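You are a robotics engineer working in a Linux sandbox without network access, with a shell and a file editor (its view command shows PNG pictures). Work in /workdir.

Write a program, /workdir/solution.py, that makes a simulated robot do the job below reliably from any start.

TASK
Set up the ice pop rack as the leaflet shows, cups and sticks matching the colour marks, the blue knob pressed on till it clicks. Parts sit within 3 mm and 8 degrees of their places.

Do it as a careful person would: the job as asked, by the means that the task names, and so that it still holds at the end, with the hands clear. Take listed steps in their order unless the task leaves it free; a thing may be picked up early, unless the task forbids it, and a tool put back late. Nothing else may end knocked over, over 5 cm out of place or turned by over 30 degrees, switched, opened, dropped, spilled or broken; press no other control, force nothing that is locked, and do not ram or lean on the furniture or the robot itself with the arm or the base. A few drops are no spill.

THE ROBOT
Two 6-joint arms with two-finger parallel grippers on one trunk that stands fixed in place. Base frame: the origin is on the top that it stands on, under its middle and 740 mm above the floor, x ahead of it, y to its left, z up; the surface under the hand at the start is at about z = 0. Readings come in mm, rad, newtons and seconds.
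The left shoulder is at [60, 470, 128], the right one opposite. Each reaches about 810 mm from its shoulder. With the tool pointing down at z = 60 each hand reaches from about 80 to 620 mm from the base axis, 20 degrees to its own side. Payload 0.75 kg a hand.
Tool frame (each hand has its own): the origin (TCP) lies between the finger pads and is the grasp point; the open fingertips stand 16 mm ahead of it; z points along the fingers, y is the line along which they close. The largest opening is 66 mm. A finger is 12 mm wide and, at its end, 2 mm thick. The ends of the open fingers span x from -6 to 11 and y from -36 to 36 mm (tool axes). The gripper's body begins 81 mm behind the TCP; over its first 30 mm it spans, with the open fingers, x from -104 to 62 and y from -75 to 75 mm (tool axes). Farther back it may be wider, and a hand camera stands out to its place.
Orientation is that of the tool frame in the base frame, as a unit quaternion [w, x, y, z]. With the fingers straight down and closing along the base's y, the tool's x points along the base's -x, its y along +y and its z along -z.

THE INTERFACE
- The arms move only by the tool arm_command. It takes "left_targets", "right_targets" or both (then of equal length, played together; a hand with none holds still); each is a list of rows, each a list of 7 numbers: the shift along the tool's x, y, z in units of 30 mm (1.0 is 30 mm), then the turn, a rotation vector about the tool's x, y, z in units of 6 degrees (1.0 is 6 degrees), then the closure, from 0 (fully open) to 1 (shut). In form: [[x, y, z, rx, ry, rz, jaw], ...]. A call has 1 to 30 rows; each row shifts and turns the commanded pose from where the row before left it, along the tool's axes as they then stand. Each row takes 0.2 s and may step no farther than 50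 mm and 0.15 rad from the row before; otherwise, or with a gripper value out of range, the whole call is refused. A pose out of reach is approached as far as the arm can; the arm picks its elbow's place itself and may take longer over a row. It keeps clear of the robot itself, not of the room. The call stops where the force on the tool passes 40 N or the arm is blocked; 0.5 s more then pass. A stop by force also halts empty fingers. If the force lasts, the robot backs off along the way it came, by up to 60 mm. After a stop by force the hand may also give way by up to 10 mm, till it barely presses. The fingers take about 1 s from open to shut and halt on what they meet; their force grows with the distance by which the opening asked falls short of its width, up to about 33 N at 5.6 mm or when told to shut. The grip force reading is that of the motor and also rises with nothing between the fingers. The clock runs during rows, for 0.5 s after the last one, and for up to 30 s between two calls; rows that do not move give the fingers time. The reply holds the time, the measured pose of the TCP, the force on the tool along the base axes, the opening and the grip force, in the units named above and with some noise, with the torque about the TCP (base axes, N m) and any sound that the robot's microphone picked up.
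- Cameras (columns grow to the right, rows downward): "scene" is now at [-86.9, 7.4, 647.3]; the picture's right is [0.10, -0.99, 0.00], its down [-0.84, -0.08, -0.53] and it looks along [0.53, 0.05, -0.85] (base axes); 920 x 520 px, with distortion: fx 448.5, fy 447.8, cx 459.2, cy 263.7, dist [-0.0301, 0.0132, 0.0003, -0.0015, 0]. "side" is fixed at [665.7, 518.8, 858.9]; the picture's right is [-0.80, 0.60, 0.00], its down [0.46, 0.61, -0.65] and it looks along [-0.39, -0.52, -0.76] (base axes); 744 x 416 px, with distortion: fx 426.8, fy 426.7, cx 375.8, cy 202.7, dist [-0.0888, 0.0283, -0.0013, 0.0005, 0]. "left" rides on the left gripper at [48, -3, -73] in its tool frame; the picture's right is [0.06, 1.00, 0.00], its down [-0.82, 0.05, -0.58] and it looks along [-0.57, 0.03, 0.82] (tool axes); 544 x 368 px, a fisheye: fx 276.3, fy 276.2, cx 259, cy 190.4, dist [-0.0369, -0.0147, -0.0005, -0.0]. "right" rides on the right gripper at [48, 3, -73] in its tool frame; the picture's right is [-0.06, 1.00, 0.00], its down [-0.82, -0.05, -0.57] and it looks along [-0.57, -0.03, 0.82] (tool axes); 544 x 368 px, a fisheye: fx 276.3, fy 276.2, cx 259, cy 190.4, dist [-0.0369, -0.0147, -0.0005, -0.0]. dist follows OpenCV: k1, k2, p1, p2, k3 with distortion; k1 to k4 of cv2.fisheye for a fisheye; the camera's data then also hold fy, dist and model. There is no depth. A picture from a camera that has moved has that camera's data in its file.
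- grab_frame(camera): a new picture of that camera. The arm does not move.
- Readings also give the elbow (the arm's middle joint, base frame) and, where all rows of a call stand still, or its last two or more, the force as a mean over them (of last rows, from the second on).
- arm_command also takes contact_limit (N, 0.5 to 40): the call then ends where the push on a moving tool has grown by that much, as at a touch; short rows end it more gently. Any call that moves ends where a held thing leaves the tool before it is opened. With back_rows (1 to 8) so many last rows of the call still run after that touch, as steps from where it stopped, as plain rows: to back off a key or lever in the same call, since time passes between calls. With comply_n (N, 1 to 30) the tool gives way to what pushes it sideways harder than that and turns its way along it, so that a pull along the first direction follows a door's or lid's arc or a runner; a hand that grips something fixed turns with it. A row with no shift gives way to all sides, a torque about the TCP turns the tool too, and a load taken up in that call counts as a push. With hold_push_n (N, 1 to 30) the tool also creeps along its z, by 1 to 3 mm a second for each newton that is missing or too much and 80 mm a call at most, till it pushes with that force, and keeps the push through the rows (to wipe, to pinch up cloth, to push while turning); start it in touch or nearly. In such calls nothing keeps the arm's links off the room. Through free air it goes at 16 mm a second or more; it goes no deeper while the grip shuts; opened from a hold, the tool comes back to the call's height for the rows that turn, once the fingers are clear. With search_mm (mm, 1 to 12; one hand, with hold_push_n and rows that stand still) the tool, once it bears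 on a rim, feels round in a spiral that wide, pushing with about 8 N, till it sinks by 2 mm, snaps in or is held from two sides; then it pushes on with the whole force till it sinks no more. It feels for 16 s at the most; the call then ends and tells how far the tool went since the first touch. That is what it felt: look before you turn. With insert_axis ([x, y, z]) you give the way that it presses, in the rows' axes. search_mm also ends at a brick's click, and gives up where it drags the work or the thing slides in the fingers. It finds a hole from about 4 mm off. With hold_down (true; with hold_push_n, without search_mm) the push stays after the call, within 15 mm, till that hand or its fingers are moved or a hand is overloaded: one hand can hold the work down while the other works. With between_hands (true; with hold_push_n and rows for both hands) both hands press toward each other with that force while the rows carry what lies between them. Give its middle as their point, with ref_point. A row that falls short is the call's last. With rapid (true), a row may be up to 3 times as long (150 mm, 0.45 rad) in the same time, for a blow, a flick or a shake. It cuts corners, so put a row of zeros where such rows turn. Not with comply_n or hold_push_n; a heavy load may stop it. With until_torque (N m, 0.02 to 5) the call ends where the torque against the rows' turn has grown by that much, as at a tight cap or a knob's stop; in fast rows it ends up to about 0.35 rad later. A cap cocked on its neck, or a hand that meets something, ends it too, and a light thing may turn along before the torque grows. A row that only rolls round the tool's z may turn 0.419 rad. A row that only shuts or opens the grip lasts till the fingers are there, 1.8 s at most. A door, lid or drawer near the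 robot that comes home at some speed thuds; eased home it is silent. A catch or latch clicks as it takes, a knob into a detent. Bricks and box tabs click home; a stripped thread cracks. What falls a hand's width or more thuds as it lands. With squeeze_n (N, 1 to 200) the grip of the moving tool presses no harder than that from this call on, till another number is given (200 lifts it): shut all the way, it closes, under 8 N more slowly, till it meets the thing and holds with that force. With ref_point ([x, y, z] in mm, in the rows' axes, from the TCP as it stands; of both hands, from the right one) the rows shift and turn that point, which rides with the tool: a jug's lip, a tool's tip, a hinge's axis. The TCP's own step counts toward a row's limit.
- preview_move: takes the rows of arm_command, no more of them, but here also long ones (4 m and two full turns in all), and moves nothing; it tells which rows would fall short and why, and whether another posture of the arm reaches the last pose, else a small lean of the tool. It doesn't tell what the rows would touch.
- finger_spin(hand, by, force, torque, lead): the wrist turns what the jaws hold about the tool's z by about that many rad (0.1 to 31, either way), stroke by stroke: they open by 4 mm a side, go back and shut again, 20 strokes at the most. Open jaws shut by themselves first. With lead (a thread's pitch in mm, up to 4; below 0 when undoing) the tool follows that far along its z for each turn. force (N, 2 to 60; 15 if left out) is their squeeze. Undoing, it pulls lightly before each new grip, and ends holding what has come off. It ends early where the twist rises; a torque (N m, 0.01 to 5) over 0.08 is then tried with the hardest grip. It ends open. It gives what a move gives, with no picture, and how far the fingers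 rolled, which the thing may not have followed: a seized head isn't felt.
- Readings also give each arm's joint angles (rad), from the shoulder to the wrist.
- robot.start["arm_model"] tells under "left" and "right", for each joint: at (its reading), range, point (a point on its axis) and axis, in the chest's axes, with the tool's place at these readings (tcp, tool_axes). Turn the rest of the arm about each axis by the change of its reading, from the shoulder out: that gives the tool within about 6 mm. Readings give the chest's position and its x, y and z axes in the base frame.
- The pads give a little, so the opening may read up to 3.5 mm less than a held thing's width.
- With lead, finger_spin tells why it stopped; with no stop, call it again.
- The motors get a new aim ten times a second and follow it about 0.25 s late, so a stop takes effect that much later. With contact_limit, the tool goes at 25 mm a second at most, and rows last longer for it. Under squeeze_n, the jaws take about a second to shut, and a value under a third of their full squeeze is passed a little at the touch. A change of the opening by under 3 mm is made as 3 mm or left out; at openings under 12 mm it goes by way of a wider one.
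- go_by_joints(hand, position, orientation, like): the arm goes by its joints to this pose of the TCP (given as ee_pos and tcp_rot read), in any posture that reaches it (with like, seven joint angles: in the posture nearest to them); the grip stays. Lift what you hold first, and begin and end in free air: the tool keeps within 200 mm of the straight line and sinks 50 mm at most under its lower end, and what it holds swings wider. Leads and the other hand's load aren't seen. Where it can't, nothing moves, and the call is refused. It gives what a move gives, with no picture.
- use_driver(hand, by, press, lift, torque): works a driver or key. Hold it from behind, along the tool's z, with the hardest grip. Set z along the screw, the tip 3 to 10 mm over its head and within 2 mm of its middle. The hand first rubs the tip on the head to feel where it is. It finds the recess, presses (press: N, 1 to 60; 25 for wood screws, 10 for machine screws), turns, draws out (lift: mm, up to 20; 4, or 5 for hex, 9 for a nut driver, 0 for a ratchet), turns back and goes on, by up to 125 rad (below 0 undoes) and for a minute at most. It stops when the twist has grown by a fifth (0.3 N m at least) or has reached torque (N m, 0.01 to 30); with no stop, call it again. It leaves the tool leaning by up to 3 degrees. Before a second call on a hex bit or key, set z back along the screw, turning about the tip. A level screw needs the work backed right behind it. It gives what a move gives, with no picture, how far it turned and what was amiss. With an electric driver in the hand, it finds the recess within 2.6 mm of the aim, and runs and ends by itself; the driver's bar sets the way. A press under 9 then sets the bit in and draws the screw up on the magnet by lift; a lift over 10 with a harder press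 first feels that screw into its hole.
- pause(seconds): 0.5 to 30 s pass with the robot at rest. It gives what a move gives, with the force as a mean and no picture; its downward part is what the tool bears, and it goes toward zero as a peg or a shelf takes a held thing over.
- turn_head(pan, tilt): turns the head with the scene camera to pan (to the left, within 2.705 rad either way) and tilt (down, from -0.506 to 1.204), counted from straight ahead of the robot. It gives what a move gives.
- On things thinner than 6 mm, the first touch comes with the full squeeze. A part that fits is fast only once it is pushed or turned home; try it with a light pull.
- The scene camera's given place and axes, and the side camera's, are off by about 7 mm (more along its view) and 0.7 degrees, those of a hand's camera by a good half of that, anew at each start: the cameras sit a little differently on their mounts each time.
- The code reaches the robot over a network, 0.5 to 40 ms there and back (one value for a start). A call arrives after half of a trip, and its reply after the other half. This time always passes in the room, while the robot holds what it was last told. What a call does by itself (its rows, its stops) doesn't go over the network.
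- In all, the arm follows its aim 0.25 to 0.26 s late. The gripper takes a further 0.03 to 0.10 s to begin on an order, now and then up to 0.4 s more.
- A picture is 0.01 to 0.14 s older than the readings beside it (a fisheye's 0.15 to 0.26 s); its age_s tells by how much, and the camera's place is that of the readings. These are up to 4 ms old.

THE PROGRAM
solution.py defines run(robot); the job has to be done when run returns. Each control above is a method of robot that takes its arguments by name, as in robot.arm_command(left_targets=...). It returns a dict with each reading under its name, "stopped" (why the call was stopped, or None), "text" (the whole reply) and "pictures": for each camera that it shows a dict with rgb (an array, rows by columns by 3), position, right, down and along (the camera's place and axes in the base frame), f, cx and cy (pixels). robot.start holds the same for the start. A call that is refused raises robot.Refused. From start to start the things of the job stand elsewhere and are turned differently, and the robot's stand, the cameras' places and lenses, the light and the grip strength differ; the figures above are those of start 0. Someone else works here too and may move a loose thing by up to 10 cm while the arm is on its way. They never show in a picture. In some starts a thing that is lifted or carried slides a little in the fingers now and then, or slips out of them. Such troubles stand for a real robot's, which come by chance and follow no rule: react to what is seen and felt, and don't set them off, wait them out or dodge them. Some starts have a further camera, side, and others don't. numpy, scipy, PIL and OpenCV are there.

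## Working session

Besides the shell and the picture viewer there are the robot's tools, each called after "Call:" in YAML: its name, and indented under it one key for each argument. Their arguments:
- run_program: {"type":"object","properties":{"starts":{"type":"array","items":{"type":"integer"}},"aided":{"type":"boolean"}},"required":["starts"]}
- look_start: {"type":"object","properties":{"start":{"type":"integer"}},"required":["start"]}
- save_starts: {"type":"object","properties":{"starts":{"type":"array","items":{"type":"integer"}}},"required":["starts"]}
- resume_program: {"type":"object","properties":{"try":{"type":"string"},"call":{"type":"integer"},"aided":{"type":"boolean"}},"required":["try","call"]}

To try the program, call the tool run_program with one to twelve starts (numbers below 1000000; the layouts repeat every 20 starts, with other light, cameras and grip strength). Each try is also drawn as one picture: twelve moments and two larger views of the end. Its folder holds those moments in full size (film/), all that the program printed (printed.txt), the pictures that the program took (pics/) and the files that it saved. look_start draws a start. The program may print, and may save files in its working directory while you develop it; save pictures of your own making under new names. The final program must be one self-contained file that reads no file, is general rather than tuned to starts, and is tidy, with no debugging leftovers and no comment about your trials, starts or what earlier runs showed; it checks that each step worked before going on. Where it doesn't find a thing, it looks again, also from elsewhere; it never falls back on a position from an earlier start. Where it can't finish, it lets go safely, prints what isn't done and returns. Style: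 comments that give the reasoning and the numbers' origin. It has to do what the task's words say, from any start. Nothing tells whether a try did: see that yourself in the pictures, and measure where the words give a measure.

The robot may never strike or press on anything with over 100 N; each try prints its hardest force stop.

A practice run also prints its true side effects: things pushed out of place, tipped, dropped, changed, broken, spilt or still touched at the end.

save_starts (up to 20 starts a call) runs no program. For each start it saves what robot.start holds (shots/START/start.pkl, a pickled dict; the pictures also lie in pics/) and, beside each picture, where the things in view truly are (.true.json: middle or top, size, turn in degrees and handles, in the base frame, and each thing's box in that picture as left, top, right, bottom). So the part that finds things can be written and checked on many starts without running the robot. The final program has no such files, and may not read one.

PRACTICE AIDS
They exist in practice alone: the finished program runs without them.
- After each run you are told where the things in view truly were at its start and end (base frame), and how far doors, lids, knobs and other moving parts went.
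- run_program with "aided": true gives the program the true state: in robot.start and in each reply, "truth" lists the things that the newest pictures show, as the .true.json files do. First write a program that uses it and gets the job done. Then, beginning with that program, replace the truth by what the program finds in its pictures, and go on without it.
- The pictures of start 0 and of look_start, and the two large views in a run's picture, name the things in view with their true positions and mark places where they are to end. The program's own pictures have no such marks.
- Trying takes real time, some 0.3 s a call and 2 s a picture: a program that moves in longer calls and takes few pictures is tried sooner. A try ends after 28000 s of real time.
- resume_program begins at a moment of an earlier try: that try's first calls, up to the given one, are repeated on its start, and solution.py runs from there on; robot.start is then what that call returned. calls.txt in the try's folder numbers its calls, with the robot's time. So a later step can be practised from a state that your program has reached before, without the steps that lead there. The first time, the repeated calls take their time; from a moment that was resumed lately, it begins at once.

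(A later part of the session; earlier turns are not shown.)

Call:
run_program:
  starts: [40,41,42,43,44,45,47,51,54,56,58,59]

```text
start 40: the program ran to its end; ended at 877 s after 646 calls; force stops 0; side effects: none; picture: runs/019_start40/film.png
truly, at the start (base frame, mm): red ice pop cup middle [451.0, 313.0, 37.0], turned -137.0 degrees; red ice pop stick middle [272.0, -384.0, 48.0], turned -85.0 degrees; yellow ice pop cup middle [302.0, 429.0, 37.0], turned -114.0 degrees; yellow ice pop stick middle [386.0, -274.0, 48.0], turned -74.0 degrees; green ice pop cup middle [188.0, 78.0, 37.0], turned -176.0 degrees; green ice pop stick middle [264.0, -280.0, 48.0], turned -85.0 degrees; yellow ice pop cup middle [441.0, 155.0, 37.0], turned -13.0 degrees; yellow ice pop stick middle [268.0, -332.0, 48.0], turned -85.0 degrees; green ice pop cup middle [75.0, 130.0, 37.0], turned 174.0 degrees; green ice pop stick middle [415.0, -374.0, 48.0], turned -74.0 degrees; red ice pop cup middle [426.0, -13.0, 37.0], turned 140.0 degrees; red ice pop stick middle [401.0, -324.0, 48.0], turned -74.0 degrees; stick guide middle [174.0, -119.0, 18.0], turned -91.0 degrees; lock knob middle [406.0, -128.0, 13.0], turned -142.0 degrees; cup rest middle [335.0, 255.0, 33.0], turned -90.0 degrees; stick rest middle [268.0, -332.0, 31.0], turned -85.0 degrees
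truly, at the end (base frame, mm): red ice pop cup middle [330.0, 58.0, 49.0], turned 90.0 degrees; red ice pop stick middle [329.0, -157.0, 80.0], turned -89.0 degrees; yellow ice pop cup middle [331.0, 19.0, 49.0], turned 90.0 degrees; yellow ice pop stick middle [329.0, 21.0, 80.0], turned -88.0 degrees; green ice pop cup middle [329.0, -121.0, 49.0], turned 89.0 degrees; green ice pop stick middle [329.0, -17.0, 80.0], turned -90.0 degrees; yellow ice pop cup middle [330.0, -81.0, 49.0], turned -90.0 degrees; yellow ice pop stick middle [330.0, -81.0, 80.0], turned -90.0 degrees; green ice pop cup middle [331.0, -19.0, 49.0], turned 90.0 degrees; green ice pop stick middle [329.0, -120.0, 80.0], turned -90.0 degrees; red ice pop cup middle [330.0, -159.0, 49.0], turned 90.0 degrees; red ice pop stick middle [345.0, 51.0, 122.0], turned -90.0 degrees; stick guide middle [330.0, -50.0, 90.0], turned -90.0 degrees; lock knob middle [330.0, -50.0, 108.0], turned 106.0 degrees; stick rest middle [269.0, -329.0, 31.0], turned -86.0 degrees; stick rest middle [401.0, -323.0, 31.0], turned -74.0 degrees
The rack is set up.

start 41: the program ran to its end; ended at 718 s after 472 calls; force stops 0; side effects: none; picture: runs/019_start41/film.png
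truly, at the start (base frame, mm): red ice pop cup middle [209.0, 390.0, 37.0], turned 65.0 degrees; red ice pop stick middle [247.0, -370.0, 48.0], turned -123.0 degrees; yellow ice pop cup middle [124.0, 175.0, 37.0], turned 30.0 degrees; yellow ice pop stick middle [478.0, -230.0, 48.0], turned -102.0 degrees; green ice pop cup middle [305.0, 396.0, 37.0], turned -47.0 degrees; green ice pop stick middle [303.0, -283.0, 48.0], turned -123.0 degrees; yellow ice pop cup middle [169.0, 261.0, 37.0], turned 73.0 degrees; yellow ice pop stick middle [275.0, -326.0, 48.0], turned -123.0 degrees; green ice pop cup middle [129.0, 78.0, 37.0], turned -172.0 degrees; green ice pop stick middle [457.0, -331.0, 48.0], turned -102.0 degrees; red ice pop cup middle [486.0, 11.0, 37.0], turned -59.0 degrees; red ice pop stick middle [468.0, -280.0, 48.0], turned -102.0 degrees; stick guide middle [237.0, -54.0, 18.0], turned -98.0 degrees; lock knob middle [111.0, 2.0, 13.0], turned 6.0 degrees; cup rest middle [270.0, 255.0, 33.0], turned -90.0 degrees; cup rest middle [385.0, 255.0, 33.0], turned -90.0 degrees
truly, at the end (base frame, mm): red ice pop cup middle [380.0, 58.0, 49.0], turned 89.0 degrees; red ice pop stick middle [378.0, -160.0, 80.0], turned -90.0 degrees; yellow ice pop cup middle [381.0, -83.0, 49.0], turned 90.0 degrees; yellow ice pop stick middle [380.0, 20.0, 80.0], turned -88.0 degrees; green ice pop cup middle [379.0, -18.0, 49.0], turned -90.0 degrees; green ice pop stick middle [380.0, -19.0, 80.0], turned -91.0 degrees; yellow ice pop cup middle [381.0, 19.0, 49.0], turned 90.0 degrees; yellow ice pop stick middle [380.0, -83.0, 80.0], turned -90.0 degrees; green ice pop cup middle [379.0, -120.0, 49.0], turned 90.0 degrees; green ice pop stick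 middle [378.0, -121.0, 80.0], turned -89.0 degrees; red ice pop cup middle [380.0, -159.0, 49.0], turned -90.0 degrees; red ice pop stick middle [380.0, 57.0, 80.0], turned -90.0 degrees; stick guide middle [379.0, -51.0, 90.0], turned -90.0 degrees; lock knob middle [380.0, -50.0, 108.0], turned -40.0 degrees; stick rest middle [275.0, -326.0, 31.0], turned -123.0 degrees; cup rest middle [270.0, 255.0, 33.0], turned -90.0 degrees
The rack is set up.

start 42: the program ran to its end; ended at 746 s after 526 calls; force stops 0; side effects: none; picture: runs/019_start42/film.png
truly, at the start (base frame, mm): red ice pop cup middle [144.0, 19.0, 37.0], turned 144.0 degrees; red ice pop stick middle [297.0, -425.0, 48.0], turned -96.0 degrees; yellow ice pop cup middle [140.0, 308.0, 37.0], turned -103.0 degrees; yellow ice pop stick middle [480.0, -240.0, 48.0], turned -102.0 degrees; green ice pop cup middle [492.0, 143.0, 37.0], turned -107.0 degrees; green ice pop stick middle [307.0, -322.0, 48.0], turned -96.0 degrees; yellow ice pop cup middle [339.0, 420.0, 37.0], turned 98.0 degrees; yellow ice pop stick middle [302.0, -373.0, 48.0], turned -96.0 degrees; green ice pop cup middle [177.0, 134.0, 37.0], turned 150.0 degrees; green ice pop stick middle [459.0, -342.0, 48.0], turned -102.0 degrees; red ice pop cup middle [480.0, -13.0, 37.0], turned 171.0 degrees; red ice pop stick middle [470.0, -291.0, 48.0], turned -102.0 degrees; stick guide middle [268.0, -41.0, 18.0], turned -93.0 degrees; lock knob middle [429.0, -414.0, 13.0], turned 104.0 degrees; cup rest middle [385.0, 255.0, 33.0], turned -90.0 degrees; cup rest middle [270.0, 255.0, 33.0], turned -90.0 degrees
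truly, at the end (base frame, mm): red ice pop cup middle [379.0, 57.0, 49.0], turned 90.0 degrees; red ice pop stick middle [381.0, -158.0, 80.0], turned -90.0 degrees; yellow ice pop cup middle [381.0, -83.0, 49.0], turned 90.0 degrees; yellow ice pop stick middle [381.0, 21.0, 80.0], turned -91.0 degrees; green ice pop cup middle [380.0, -18.0, 49.0], turned -90.0 degrees; green ice pop stick middle [381.0, -18.0, 80.0], turned -90.0 degrees; yellow ice pop cup middle [380.0, 20.0, 49.0], turned 91.0 degrees; yellow ice pop stick middle [381.0, -81.0, 80.0], turned -90.0 degrees; green ice pop cup middle [381.0, -121.0, 49.0], turned 90.0 degrees; green ice pop stick middle [381.0, -119.0, 80.0], turned -90.0 degrees; red ice pop cup middle [380.0, -158.0, 49.0], turned -91.0 degrees; red ice pop stick middle [380.0, 58.0, 80.0], turned -89.0 degrees; stick guide middle [380.0, -49.0, 90.0], turned -90.0 degrees; lock knob middle [380.0, -50.0, 108.0], turned 105.0 degrees; stick rest middle [302.0, -372.0, 31.0], turned -96.0 degrees; cup rest middle [270.0, 255.0, 33.0], turned -90.0 degrees
The rack is set up.

start 43: the program ran to its end; ended at 881 s after 561 calls; force stops 0; side effects: none; picture: runs/019_start43/film.png
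truly, at the start (base frame, mm): red ice pop cup middle [195.0, 329.0, 37.0], turned 173.0 degrees; red ice pop stick middle [253.0, -317.0, 48.0], turned -111.0 degrees; yellow ice pop cup middle [153.0, 166.0, 37.0], turned -55.0 degrees; yellow ice pop stick middle [548.0, -204.0, 48.0], turned -105.0 degrees; green ice pop cup middle [485.0, 44.0, 37.0], turned -133.0 degrees; green ice pop stick middle [290.0, -220.0, 48.0], turned -111.0 degrees; yellow ice pop cup middle [454.0, 241.0, 13.0], turned 36.0 degrees; yellow ice pop stick middle [272.0, -269.0, 48.0], turned -111.0 degrees; green ice pop cup middle [475.0, 361.0, 37.0], turned 72.0 degrees; green ice pop stick middle [521.0, -304.0, 48.0], turned -105.0 degrees; red ice pop cup middle [52.0, 151.0, 37.0], turned -28.0 degrees; red ice pop stick middle [534.0, -254.0, 48.0], turned -105.0 degrees; stick guide middle [274.0, 15.0, 18.0], turned -89.0 degrees; lock knob middle [417.0, -162.0, 13.0], turned -159.0 degrees; stick rest middle [272.0, -269.0, 31.0], turned -111.0 degrees; wooden rest middle [274.0, 15.0, 7.0], turned -89.0 degrees
truly, at the end (base frame, mm): red ice pop cup middle [381.0, 158.0, 49.0], turned 90.0 degrees; red ice pop stick middle [379.0, -58.0, 80.0], turned -90.0 degrees; yellow ice pop cup middle [380.0, 19.0, 49.0], turned -90.0 degrees; yellow ice pop stick middle [380.0, 119.0, 80.0], turned -90.0 degrees; green ice pop cup middle [380.0, -20.0, 49.0], turned -91.0 degrees; green ice pop stick middle [379.0, 82.0, 80.0], turned -90.0 degrees; yellow ice pop cup middle [380.0, 120.0, 49.0], turned 90.0 degrees; yellow ice pop stick middle [379.0, 17.0, 80.0], turned -89.0 degrees; green ice pop cup middle [379.0, 82.0, 49.0], turned -90.0 degrees; green ice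 pop stick middle [379.0, -21.0, 80.0], turned -90.0 degrees; red ice pop cup middle [381.0, -59.0, 49.0], turned 90.0 degrees; red ice pop stick middle [380.0, 156.0, 80.0], turned -90.0 degrees; stick guide middle [380.0, 49.0, 90.0], turned 90.0 degrees; lock knob middle [380.0, 50.0, 108.0], turned -135.0 degrees; cup rest middle [270.0, 355.0, 33.0], turned -90.0 degrees; cup rest middle [385.0, 355.0, 33.0], turned -90.0 degrees
The rack is set up.

start 44: the program ran to its end; ended at 785 s after 537 calls; force stops 0; side effects: none; picture: runs/019_start44/film.png
truly, at the start (base frame, mm): red ice pop cup middle [438.0, 83.0, 37.0], turned -40.0 degrees; red ice pop stick middle [209.0, -369.0, 48.0], turned -76.0 degrees; yellow ice pop cup middle [225.0, 492.0, 37.0], turned -168.0 degrees; yellow ice pop stick middle [323.0, -219.0, 48.0], turned -91.0 degrees; green ice pop cup middle [101.0, 53.0, 37.0], turned -172.0 degrees; green ice pop stick middle [184.0, -268.0, 48.0], turned -76.0 degrees; yellow ice pop cup middle [410.0, 169.0, 37.0], turned -167.0 degrees; yellow ice pop stick middle [197.0, -319.0, 48.0], turned -76.0 degrees; green ice pop cup middle [59.0, 176.0, 37.0], turned 38.0 degrees; green ice pop stick middle [322.0, -323.0, 48.0], turned -91.0 degrees; red ice pop cup middle [264.0, 177.0, 37.0], turned -54.0 degrees; red ice pop stick middle [322.0, -271.0, 48.0], turned -91.0 degrees; stick guide middle [191.0, -13.0, 18.0], turned -90.0 degrees; lock knob middle [415.0, -46.0, 13.0], turned -124.0 degrees; wooden rest middle [191.0, -13.0, 7.0], turned -90.0 degrees; stick rest middle [322.0, -271.0, 31.0], turned -91.0 degrees
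truly, at the end (base frame, mm): red ice pop cup middle [330.0, -108.0, 49.0], turned -89.0 degrees; red ice pop stick middle [332.0, -108.0, 80.0], turned -90.0 degrees; yellow ice pop cup middle [331.0, 70.0, 49.0], turned 90.0 degrees; yellow ice pop stick middle [331.0, 70.0, 80.0], turned -89.0 degrees; green ice pop cup middle [331.0, -71.0, 49.0], turned -90.0 degrees; green ice pop stick middle [331.0, 32.0, 80.0], turned 90.0 degrees; yellow ice pop cup middle [331.0, -33.0, 49.0], turned 90.0 degrees; yellow ice pop stick middle [331.0, -31.0, 80.0], turned -89.0 degrees; green ice pop cup middle [331.0, 32.0, 49.0], turned 90.0 degrees; green ice pop stick middle [332.0, -70.0, 80.0], turned -90.0 degrees; red ice pop cup middle [331.0, 109.0, 49.0], turned -90.0 degrees; red ice pop stick middle [331.0, 108.0, 80.0], turned 90.0 degrees; stick guide middle [331.0, 0.0, 90.0], turned -90.0 degrees; lock knob middle [330.0, 0.0, 108.0], turned 168.0 degrees; stick rest middle [197.0, -318.0, 31.0], turned -76.0 degrees; cup rest middle [220.0, 305.0, 33.0], turned -90.0 degrees
The rack is set up.

start 45: the program ran to its end; ended at 758 s after 477 calls; force stops 0; side effects: none; picture: runs/019_start45/film.png
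truly, at the start (base frame, mm): red ice pop cup middle [128.0, 89.0, 37.0], turned 120.0 degrees; red ice pop stick middle [289.0, -338.0, 48.0], turned -79.0 degrees; yellow ice pop cup middle [486.0, 125.0, 37.0], turned 2.0 degrees; yellow ice pop stick middle [416.0, -301.0, 48.0], turned -78.0 degrees; green ice pop cup middle [311.0, 434.0, 37.0], turned -157.0 degrees; green ice pop stick middle [269.0, -236.0, 48.0], turned -79.0 degrees; yellow ice pop cup middle [586.0, 212.0, 37.0], turned -157.0 degrees; yellow ice pop stick middle [279.0, -287.0, 48.0], turned -79.0 degrees; green ice pop cup middle [184.0, 251.0, 41.0], turned -107.0 degrees; green ice pop stick middle [438.0, -403.0, 48.0], turned -78.0 degrees; red ice pop cup middle [157.0, -101.0, 37.0], turned -166.0 degrees; red ice pop stick middle [427.0, -352.0, 48.0], turned -78.0 degrees; stick guide middle [242.0, -28.0, 18.0], turned -83.0 degrees; lock knob middle [465.0, -139.0, 13.0], turned 104.0 degrees; stick rest middle [427.0, -352.0, 31.0], turned -78.0 degrees; stick rest middle [279.0, -287.0, 31.0], turned -79.0 degrees
truly, at the end (base frame, mm): red ice pop cup middle [381.0, 58.0, 49.0], turned 90.0 degrees; red ice pop stick middle [380.0, 57.0, 80.0], turned -90.0 degrees; yellow ice pop cup middle [380.0, -83.0, 49.0], turned -90.0 degrees; yellow ice pop stick middle [381.0, -81.0, 80.0], turned -91.0 degrees; green ice pop cup middle [381.0, -19.0, 49.0], turned 90.0 degrees; green ice pop stick middle [380.0, -17.0, 80.0], turned -90.0 degrees; yellow ice pop cup middle [380.0, 20.0, 49.0], turned 90.0 degrees; yellow ice pop stick middle [380.0, 21.0, 80.0], turned -90.0 degrees; green ice pop cup middle [381.0, -120.0, 49.0], turned -89.0 degrees; green ice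 pop stick middle [381.0, -119.0, 80.0], turned 90.0 degrees; red ice pop cup middle [380.0, -159.0, 49.0], turned -90.0 degrees; red ice pop stick middle [380.0, -159.0, 80.0], turned -90.0 degrees; stick guide middle [381.0, -50.0, 90.0], turned -90.0 degrees; lock knob middle [380.0, -50.0, 108.0], turned 14.0 degrees; stick rest middle [280.0, -288.0, 31.0], turned -78.0 degrees; stick rest middle [427.0, -352.0, 31.0], turned -78.0 degrees
The rack is set up.

start 47: the program ran to its end; ended at 668 s after 460 calls; force stops 0; side effects: none; picture: runs/019_start47/film.png
truly, at the start (base frame, mm): red ice pop cup middle [268.0, 420.0, 37.0], turned 27.0 degrees; red ice pop stick middle [248.0, -483.0, 48.0], turned -103.0 degrees; yellow ice pop cup middle [129.0, 157.0, 37.0], turned -132.0 degrees; yellow ice pop stick middle [429.0, -284.0, 48.0], turned -102.0 degrees; green ice pop cup middle [447.0, -51.0, 37.0], turned 151.0 degrees; green ice pop stick middle [271.0, -382.0, 48.0], turned -103.0 degrees; yellow ice pop cup middle [486.0, 200.0, 37.0], turned 19.0 degrees; yellow ice pop stick middle [259.0, -433.0, 48.0], turned -103.0 degrees; green ice pop cup middle [341.0, 364.0, 37.0], turned 23.0 degrees; green ice pop stick middle [407.0, -386.0, 48.0], turned -102.0 degrees; red ice pop cup middle [430.0, -183.0, 37.0], turned 134.0 degrees; red ice pop stick middle [418.0, -335.0, 48.0], turned -102.0 degrees; stick guide middle [195.0, -58.0, 18.0], turned -77.0 degrees; lock knob middle [70.0, -216.0, 13.0], turned 18.0 degrees; cup rest middle [335.0, 205.0, 33.0], turned -90.0 degrees; cup rest middle [220.0, 205.0, 33.0], turned -90.0 degrees
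truly, at the end (base frame, mm): red ice pop cup middle [330.0, 8.0, 49.0], turned -91.0 degrees; red ice pop stick middle [330.0, -209.0, 80.0], turned -90.0 degrees; yellow ice pop cup middle [331.0, -132.0, 49.0], turned -91.0 degrees; yellow ice pop stick middle [329.0, -30.0, 80.0], turned -91.0 degrees; green ice pop cup middle [330.0, -171.0, 49.0], turned 90.0 degrees; green ice pop stick middle [329.0, -68.0, 80.0], turned -90.0 degrees; yellow ice pop cup middle [330.0, -31.0, 49.0], turned -90.0 degrees; yellow ice pop stick middle [330.0, -132.0, 80.0], turned -89.0 degrees; green ice pop cup middle [330.0, -69.0, 49.0], turned 90.0 degrees; green ice pop stick middle [330.0, -169.0, 80.0], turned -91.0 degrees; red ice pop cup middle [331.0, -208.0, 49.0], turned -90.0 degrees; red ice pop stick middle [329.0, 8.0, 80.0], turned -90.0 degrees; stick guide middle [330.0, -100.0, 90.0], turned -90.0 degrees; lock knob middle [330.0, -100.0, 108.0], turned -23.0 degrees; stick rest middle [258.0, -432.0, 31.0], turned -103.0 degrees; stick rest middle [418.0, -335.0, 31.0], turned -102.0 degrees
The rack is set up.

start 51: the program ran to its end; ended at 771 s after 509 calls; force stops 0; side effects: none; picture: runs/019_start51/film.png
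truly, at the start (base frame, mm): red ice pop cup middle [361.0, 136.0, 38.0], turned -92.0 degrees; red ice pop stick middle [277.0, -380.0, 48.0], turned -103.0 degrees; yellow ice pop cup middle [346.0, 454.0, 37.0], turned -71.0 degrees; yellow ice pop stick middle [413.0, -334.0, 48.0], turned -75.0 degrees; green ice pop cup middle [485.0, -15.0, 37.0], turned -123.0 degrees; green ice pop stick middle [301.0, -279.0, 48.0], turned -103.0 degrees; yellow ice pop cup middle [160.0, 338.0, 37.0], turned -178.0 degrees; yellow ice pop stick middle [289.0, -330.0, 48.0], turned -103.0 degrees; green ice pop cup middle [121.0, 116.0, 37.0], turned 56.0 degrees; green ice pop stick middle [440.0, -435.0, 48.0], turned -75.0 degrees; red ice pop cup middle [471.0, 139.0, 37.0], turned 165.0 degrees; red ice pop stick middle [426.0, -385.0, 48.0], turned -75.0 degrees; stick guide middle [263.0, -65.0, 18.0], turned -95.0 degrees; lock knob middle [488.0, -110.0, 13.0], turned -147.0 degrees; stick rest middle [289.0, -330.0, 31.0], turned -103.0 degrees; stick rest middle [426.0, -385.0, 31.0], turned -75.0 degrees
truly, at the end (base frame, mm): red ice pop cup middle [380.0, -159.0, 49.0], turned -90.0 degrees; red ice pop stick middle [381.0, 58.0, 80.0], turned -90.0 degrees; yellow ice pop cup middle [380.0, 20.0, 49.0], turned -90.0 degrees; yellow ice pop stick middle [382.0, -82.0, 80.0], turned -90.0 degrees; green ice pop cup middle [380.0, -119.0, 49.0], turned -90.0 degrees; green ice pop stick middle [381.0, -19.0, 80.0], turned -90.0 degrees; yellow ice pop cup middle [381.0, -82.0, 49.0], turned -90.0 degrees; yellow ice pop stick middle [380.0, 19.0, 80.0], turned -91.0 degrees; green ice pop cup middle [380.0, -18.0, 49.0], turned 90.0 degrees; green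 ice pop stick middle [382.0, -120.0, 80.0], turned 90.0 degrees; red ice pop cup middle [381.0, 57.0, 49.0], turned 90.0 degrees; red ice pop stick middle [381.0, -159.0, 80.0], turned 90.0 degrees; stick guide middle [381.0, -51.0, 90.0], turned -90.0 degrees; lock knob middle [380.0, -50.0, 108.0], turned 145.0 degrees; stick rest middle [288.0, -330.0, 31.0], turned -104.0 degrees; stick rest middle [426.0, -385.0, 31.0], turned -75.0 degrees
The rack is set up.

start 54: the program ran to its end; ended at 855 s after 587 calls; force stops 0; side effects: none; picture: runs/019_start54/film.png
truly, at the start (base frame, mm): red ice pop cup middle [446.0, 42.0, 37.0], turned -46.0 degrees; red ice pop stick middle [277.0, -347.0, 48.0], turned -90.0 degrees; yellow ice pop cup middle [485.0, 421.0, 37.0], turned 11.0 degrees; yellow ice pop stick middle [410.0, -211.0, 48.0], turned -80.0 degrees; green ice pop cup middle [421.0, 247.0, 37.0], turned -13.0 degrees; green ice pop stick middle [277.0, -243.0, 48.0], turned -90.0 degrees; yellow ice pop cup middle [408.0, 544.0, 37.0], turned 175.0 degrees; yellow ice pop stick middle [277.0, -295.0, 48.0], turned -90.0 degrees; green ice pop cup middle [91.0, 83.0, 37.0], turned -2.0 degrees; green ice pop stick middle [428.0, -314.0, 48.0], turned -80.0 degrees; red ice pop cup middle [8.0, 277.0, 37.0], turned -49.0 degrees; red ice pop stick middle [419.0, -263.0, 48.0], turned -80.0 degrees; stick guide middle [214.0, 15.0, 18.0], turned -87.0 degrees; lock knob middle [110.0, -60.0, 13.0], turned 59.0 degrees; cup rest middle [335.0, 355.0, 33.0], turned -90.0 degrees; cup rest middle [220.0, 355.0, 33.0], turned -90.0 degrees
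truly, at the end (base frame, mm): red ice pop cup middle [331.0, -58.0, 49.0], turned -91.0 degrees; red ice pop stick middle [328.0, -60.0, 80.0], turned -90.0 degrees; yellow ice pop cup middle [331.0, 19.0, 49.0], turned -90.0 degrees; yellow ice pop stick middle [330.0, 119.0, 80.0], turned -91.0 degrees; green ice pop cup middle [331.0, 81.0, 49.0], turned -90.0 degrees; green ice pop stick middle [330.0, 82.0, 80.0], turned -91.0 degrees; yellow ice pop cup middle [330.0, 121.0, 49.0], turned 90.0 degrees; yellow ice pop stick middle [330.0, 17.0, 80.0], turned -88.0 degrees; green ice pop cup middle [331.0, -21.0, 49.0], turned -90.0 degrees; green ice pop stick middle [328.0, -20.0, 80.0], turned -89.0 degrees; red ice pop cup middle [331.0, 158.0, 49.0], turned -90.0 degrees; red ice pop stick middle [329.0, 157.0, 80.0], turned -91.0 degrees; stick guide middle [329.0, 49.0, 90.0], turned -90.0 degrees; lock knob middle [330.0, 50.0, 108.0], turned 82.0 degrees; cup rest middle [220.0, 355.0, 33.0], turned -90.0 degrees; cup rest middle [335.0, 355.0, 33.0], turned -90.0 degrees
The rack is set up.

start 56: the program ran to its end; ended at 825 s after 555 calls; force stops 0; side effects: none; picture: runs/019_start56/film.png
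truly, at the start (base frame, mm): red ice pop cup middle [483.0, 229.0, 37.0], turned -80.0 degrees; red ice pop stick middle [227.0, -319.0, 48.0], turned -91.0 degrees; yellow ice pop cup middle [166.0, 257.0, 37.0], turned 28.0 degrees; yellow ice pop stick middle [540.0, -176.0, 48.0], turned -87.0 degrees; green ice pop cup middle [465.0, -77.0, 37.0], turned -169.0 degrees; green ice pop stick middle [229.0, -215.0, 48.0], turned -91.0 degrees; yellow ice pop cup middle [489.0, 329.0, 37.0], turned -2.0 degrees; yellow ice pop stick middle [228.0, -267.0, 48.0], turned -91.0 degrees; green ice pop cup middle [469.0, 481.0, 37.0], turned 113.0 degrees; green ice pop stick middle [546.0, -280.0, 48.0], turned -87.0 degrees; red ice pop cup middle [154.0, 161.0, 37.0], turned -116.0 degrees; red ice pop stick middle [543.0, -228.0, 48.0], turned -87.0 degrees; stick guide middle [255.0, 50.0, 18.0], turned -90.0 degrees; lock knob middle [320.0, -32.0, 13.0], turned 8.0 degrees; wooden rest middle [255.0, 50.0, 7.0], turned -90.0 degrees; stick rest middle [228.0, -267.0, 31.0], turned -91.0 degrees
truly, at the end (base frame, mm): red ice pop cup middle [379.0, 158.0, 49.0], turned -90.0 degrees; red ice pop stick middle [380.0, -58.0, 80.0], turned -90.0 degrees; yellow ice pop cup middle [381.0, 18.0, 49.0], turned -90.0 degrees; yellow ice pop stick middle [379.0, 120.0, 80.0], turned -90.0 degrees; green ice pop cup middle [381.0, -20.0, 49.0], turned -90.0 degrees; green ice pop stick middle [380.0, 82.0, 80.0], turned -90.0 degrees; yellow ice pop cup middle [380.0, 120.0, 49.0], turned -90.0 degrees; yellow ice pop stick middle [379.0, 18.0, 80.0], turned -90.0 degrees; green ice pop cup middle [381.0, 82.0, 49.0], turned 90.0 degrees; green ice pop stick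 middle [381.0, -21.0, 80.0], turned -90.0 degrees; red ice pop cup middle [380.0, -58.0, 49.0], turned -91.0 degrees; red ice pop stick middle [379.0, 157.0, 80.0], turned -86.0 degrees; stick guide middle [380.0, 49.0, 90.0], turned -90.0 degrees; lock knob middle [380.0, 50.0, 108.0], turned -36.0 degrees; cup rest middle [270.0, 355.0, 33.0], turned -90.0 degrees; cup rest middle [385.0, 355.0, 33.0], turned -90.0 degrees
The rack is set up.

start 58: the program ran to its end; ended at 845 s after 567 calls; force stops 0; side effects: none; picture: runs/019_start58/film.png
truly, at the start (base frame, mm): red ice pop cup middle [479.0, 366.0, 37.0], turned -19.0 degrees; red ice pop stick middle [326.0, -325.0, 48.0], turned -78.0 degrees; yellow ice pop cup middle [127.0, 155.0, 37.0], turned -27.0 degrees; yellow ice pop stick middle [429.0, -214.0, 48.0], turned -89.0 degrees; green ice pop cup middle [261.0, 509.0, 37.0], turned 83.0 degrees; green ice pop stick middle [305.0, -223.0, 48.0], turned -78.0 degrees; yellow ice pop cup middle [506.0, 138.0, 37.0], turned 108.0 degrees; yellow ice pop stick middle [315.0, -274.0, 48.0], turned -78.0 degrees; green ice pop cup middle [149.0, 281.0, 37.0], turned 172.0 degrees; green ice pop stick middle [430.0, -318.0, 48.0], turned -89.0 degrees; red ice pop cup middle [413.0, 234.0, 38.0], turned 96.0 degrees; red ice pop stick middle [429.0, -266.0, 48.0], turned -89.0 degrees; stick guide middle [251.0, 67.0, 18.0], turned -91.0 degrees; lock knob middle [165.0, -213.0, 13.0], turned -177.0 degrees; stick rest middle [315.0, -274.0, 31.0], turned -78.0 degrees; stick rest middle [429.0, -266.0, 31.0], turned -89.0 degrees
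truly, at the end (base frame, mm): red ice pop cup middle [381.0, 157.0, 49.0], turned -90.0 degrees; red ice pop stick middle [381.0, -57.0, 80.0], turned -90.0 degrees; yellow ice pop cup middle [381.0, 120.0, 49.0], turned -90.0 degrees; yellow ice pop stick middle [381.0, 121.0, 80.0], turned -90.0 degrees; green ice pop cup middle [381.0, 82.0, 49.0], turned -90.0 degrees; green ice pop stick middle [380.0, 83.0, 80.0], turned -90.0 degrees; yellow ice pop cup middle [380.0, 18.0, 49.0], turned 91.0 degrees; yellow ice pop stick middle [381.0, 19.0, 80.0], turned -90.0 degrees; green ice pop cup middle [381.0, -21.0, 49.0], turned -90.0 degrees; green ice pop stick middle [381.0, -19.0, 80.0], turned -90.0 degrees; red ice pop cup middle [381.0, -59.0, 49.0], turned -90.0 degrees; red ice pop stick middle [382.0, 158.0, 80.0], turned -90.0 degrees; stick guide middle [381.0, 51.0, 90.0], turned -90.0 degrees; lock knob middle [380.0, 50.0, 108.0], turned -132.0 degrees; cup rest middle [270.0, 355.0, 33.0], turned -90.0 degrees; cup rest middle [385.0, 355.0, 33.0], turned -90.0 degrees
The rack is set up.

start 59: the program ran to its end; ended at 832 s after 571 calls; force stops 0; side effects: none; picture: runs/019_start59/film.png
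truly, at the start (base frame, mm): red ice pop cup middle [493.0, 225.0, 37.0], turned -144.0 degrees; red ice pop stick middle [325.0, -341.0, 48.0], turned -81.0 degrees; yellow ice pop cup middle [123.0, 13.0, 37.0], turned -12.0 degrees; yellow ice pop stick middle [473.0, -246.0, 48.0], turned -98.0 degrees; green ice pop cup middle [450.0, 116.0, 37.0], turned -110.0 degrees; green ice pop stick middle [309.0, -238.0, 48.0], turned -81.0 degrees; yellow ice pop cup middle [191.0, 301.0, 37.0], turned -5.0 degrees; yellow ice pop stick middle [317.0, -290.0, 48.0], turned -81.0 degrees; green ice pop cup middle [230.0, 466.0, 37.0], turned 34.0 degrees; green ice pop stick middle [458.0, -349.0, 48.0], turned -98.0 degrees; red ice pop cup middle [143.0, 218.0, 37.0], turned -18.0 degrees; red ice pop stick middle [465.0, -297.0, 48.0], turned -98.0 degrees; stick guide middle [244.0, 20.0, 18.0], turned -94.0 degrees; lock knob middle [503.0, 3.0, 13.0], turned -123.0 degrees; stick rest middle [317.0, -290.0, 31.0], turned -81.0 degrees; wooden rest middle [244.0, 20.0, 7.0], turned -94.0 degrees
truly, at the end (base frame, mm): red ice pop cup middle [380.0, 108.0, 49.0], turned 90.0 degrees; red ice pop stick middle [381.0, -107.0, 80.0], turned -89.0 degrees; yellow ice pop cup middle [380.0, -32.0, 49.0], turned -90.0 degrees; yellow ice pop stick middle [380.0, 71.0, 80.0], turned -90.0 degrees; green ice pop cup middle [381.0, -71.0, 49.0], turned -90.0 degrees; green ice pop stick middle [380.0, 33.0, 80.0], turned -89.0 degrees; yellow ice pop cup middle [381.0, 70.0, 49.0], turned -90.0 degrees; yellow ice pop stick middle [380.0, -31.0, 80.0], turned -89.0 degrees; green ice pop cup middle [381.0, 32.0, 49.0], turned -91.0 degrees; green ice pop stick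 middle [381.0, -69.0, 80.0], turned -89.0 degrees; red ice pop cup middle [380.0, -108.0, 49.0], turned 89.0 degrees; red ice pop stick middle [380.0, 109.0, 80.0], turned -90.0 degrees; stick guide middle [380.0, 0.0, 90.0], turned -90.0 degrees; lock knob middle [380.0, 0.0, 108.0], turned -146.0 degrees; cup rest middle [270.0, 305.0, 33.0], turned -90.0 degrees; stick rest middle [316.0, -289.0, 31.0], turned -81.0 degrees
The rack is set up.
```

View /workdir/runs/019_start40/film.png

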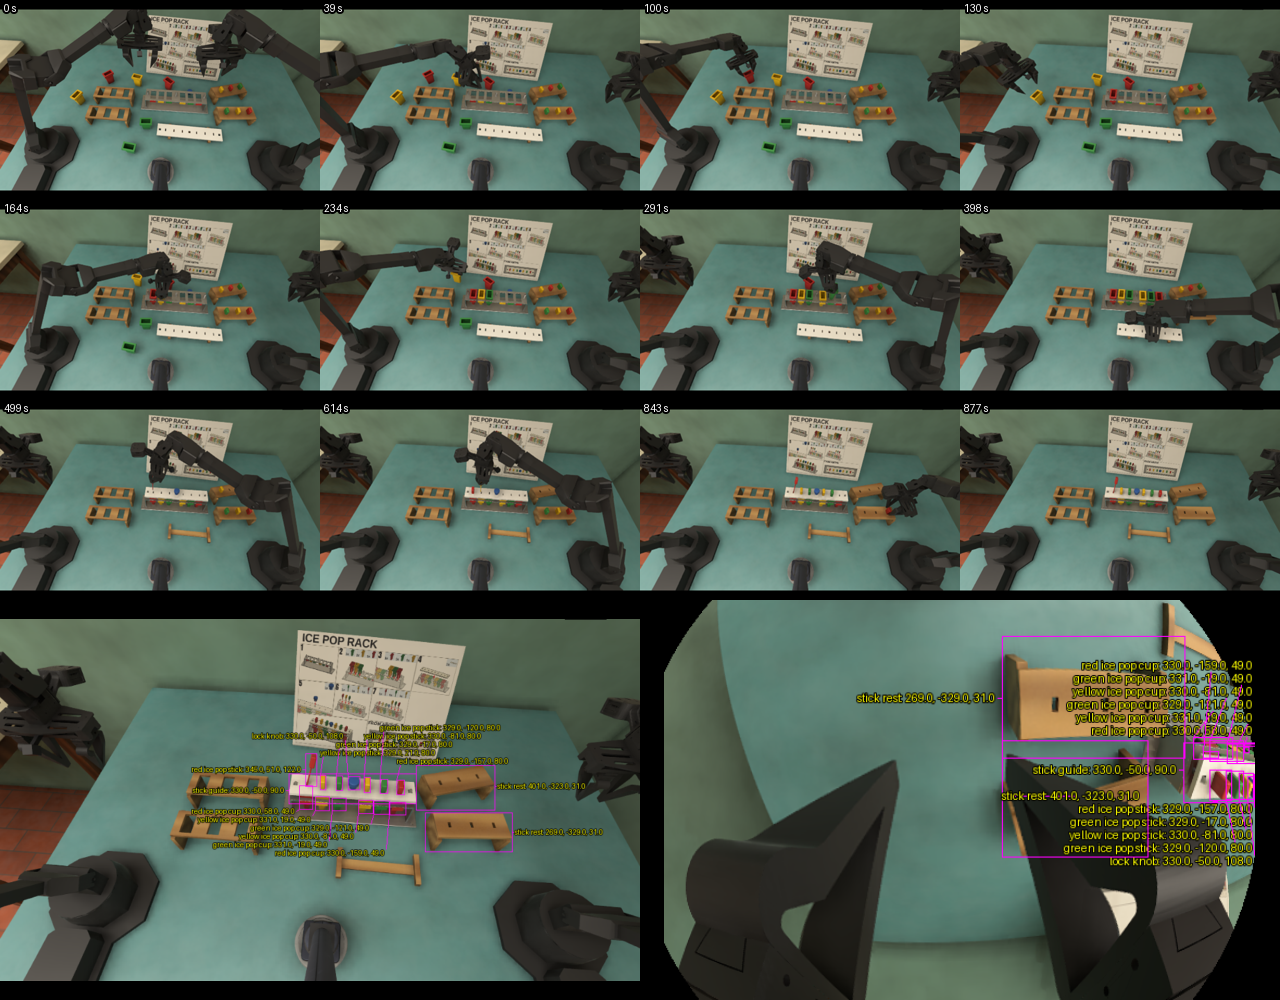

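```bash
cd /workdir; python dev/t_trouble.py 19; grep -n "=====" runs/019_start40/notes.txt | cut -c1-150; tail -12 runs/019_start40/notes.txt
```

```text
# 019_start40 15 stages 12 held back [646 877s]
   [350 540s] the yellow stick [ 382.3 -269.42 48.08] 70 [('right', 24, 10, 0.6)]
          held back 5 times
# 019_start41 15 stages 1 held back [472 718s]
# 019_start42 15 stages 5 held back [526 746s]
# 019_start43 18 stages 3 held back [561 881s]
   [233 420s] the guide [272.73 16.9 19.78] 0 [('left', 56, 0, 0.5)]
        [236 429s] hover lost ['the guide']
          NOT TAKEN: 
# 019_start44 15 stages 3 held back [537 785s]
   [322 508s] the yellow stick [ 323.63 -216.52 48.42] 70 [('right', 24, 30, 1.4)]
          held back 3 times
   [402 598s] the green stick [ 181.33 -266.7 47.32] 32 [('right', 24, 20, 0.6)]
        [406 604s] near lost ['the green stick']
          NOT TAKEN: seen off by [ 0.57 2.27 3.01 -0. -0.81 -0.37]
# 019_start45 16 stages 0 held back [477 758s]
   [163 302s] the green cup [130.08 -20.59 37.51] -70 [('right', 52, 0, 1.0)]
        [166 312s] hover [128.92 -21.74 35.33] tilt 1 lost ['the guide']
        [168 316s] near [129.14 -21.92 35.28] tilt 1 lost ['the guide']
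   [256 431s] the knob [ 465.26 -140.87 12.01] 0 [('right', 26, 80, 0.3), ('right', 26, 30, 4.8)]
          NOT TAKEN: seen off by [ -1.36 14.1 -0.59 -71.78 0.02 -0.02]
   [283 499s] the red stick [ 279.91 -337.37 48.21] 108 [('right', 24, 30, 1.5)]
        [285 505s] hover [ 280.13 -337.62 49.35] tilt 0 lost ['the stick rest']
        [287 510s] near [ 279.89 -338.07 48.97] tilt 1 lost ['the stick rest']
# 019_start47 14 stages 1 held back [460 668s]
# 019_start51 15 stages 2 held back [509 772s]
# 019_start54 16 stages 5 held back [587 854s]
# 019_start56 16 stages 4 held back [555 825s]
# 019_start58 16 stages 3 held back [567 845s]
# 019_start59 16 stages 4 held back [571 832s]
18:[18 63s] ===== the red cup [445.68 311.87  37.  ] 108 [('left', 52, 0, 1.0)]
49:[45 124s] ===== the yellow cup [295.65 430.42  35.02] 70 [('left', 52, 0, 1.2)]
85:[78 170s] ===== the green cup [ 70.86 129.3   37.  ] 32 [('left', 52, 10, 1.5)]
120:[111 217s] ===== the yellow cup [435.83 154.    37.  ] -32 [('left', 52, 30, 2.4)]
153:[140 256s] ===== the green cup [185.36  75.8   34.19] -70 [('right', 52, -20, 1.7)]
187:[174 306s] ===== the red cup [422.56 -19.09  34.75] -108 [('left', 52, 20, 0.2), ('right', 52, 10, 1.3)]
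202:[193 344s] ===== the red cup [130.35  99.69  36.44] -108 [('right', 52, 10, 1.3)]
235:[223 387s] ===== the guide [ 169.16 -119.6    18.01] 0 [('right', 56, 0, 0.1)]
287:[269 441s] ===== the knob [ 399.74 -129.42   12.64] 0 [('right', 26, 0, 0.3)]
320:[297 478s] ===== the red stick [ 395.35 -324.45   47.99] 108 [('right', 24, 20, 0.9)]
379:[350 540s] ===== the yellow stick [ 382.3  -269.42   48.08] 70 [('right', 24, 10, 0.6)]
488:[471 670s] ===== the green stick [ 259.24 -279.67   49.38] 32 [('right', 24, 10, 0.2)]
527:[508 716s] ===== the yellow stick [ 263.66 -333.08   48.82] -32 [('right', 24, 10, 0.3)]
588:[568 783s] ===== the green stick [ 412.36 -375.49   48.  ] -70 [('right', 24, 10, 0.3)]
633:[612 833s] ===== the red stick [ 268.27 -380.23   48.99] -108 [('right', 24, 10, 0.3)]
[644 873s] holder [-0.57  0.    2.72 -0.03  0.02 -0.02] 0.82 [0.45 0.41 1.28]
[644 873s] share 0.88
[644 873s] check the red stick [-0.79  1.65 -1.7 ] 0.87 2.34 0.38
[646 877s] survey lost []
[646 877s] review the red stick 0.99905777
[646 877s] review the yellow stick 0.9990251
[646 877s] review the green stick 0.9988899
[646 877s] review the red stick 0.30955917
[646 877s] review the yellow stick 0.9945311
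[646 877s] review the green stick 0.99789035
[646 877s] review the knob 0.9996214
[646 877s] real 1105.04 cpu 103.90 pictures 115
```

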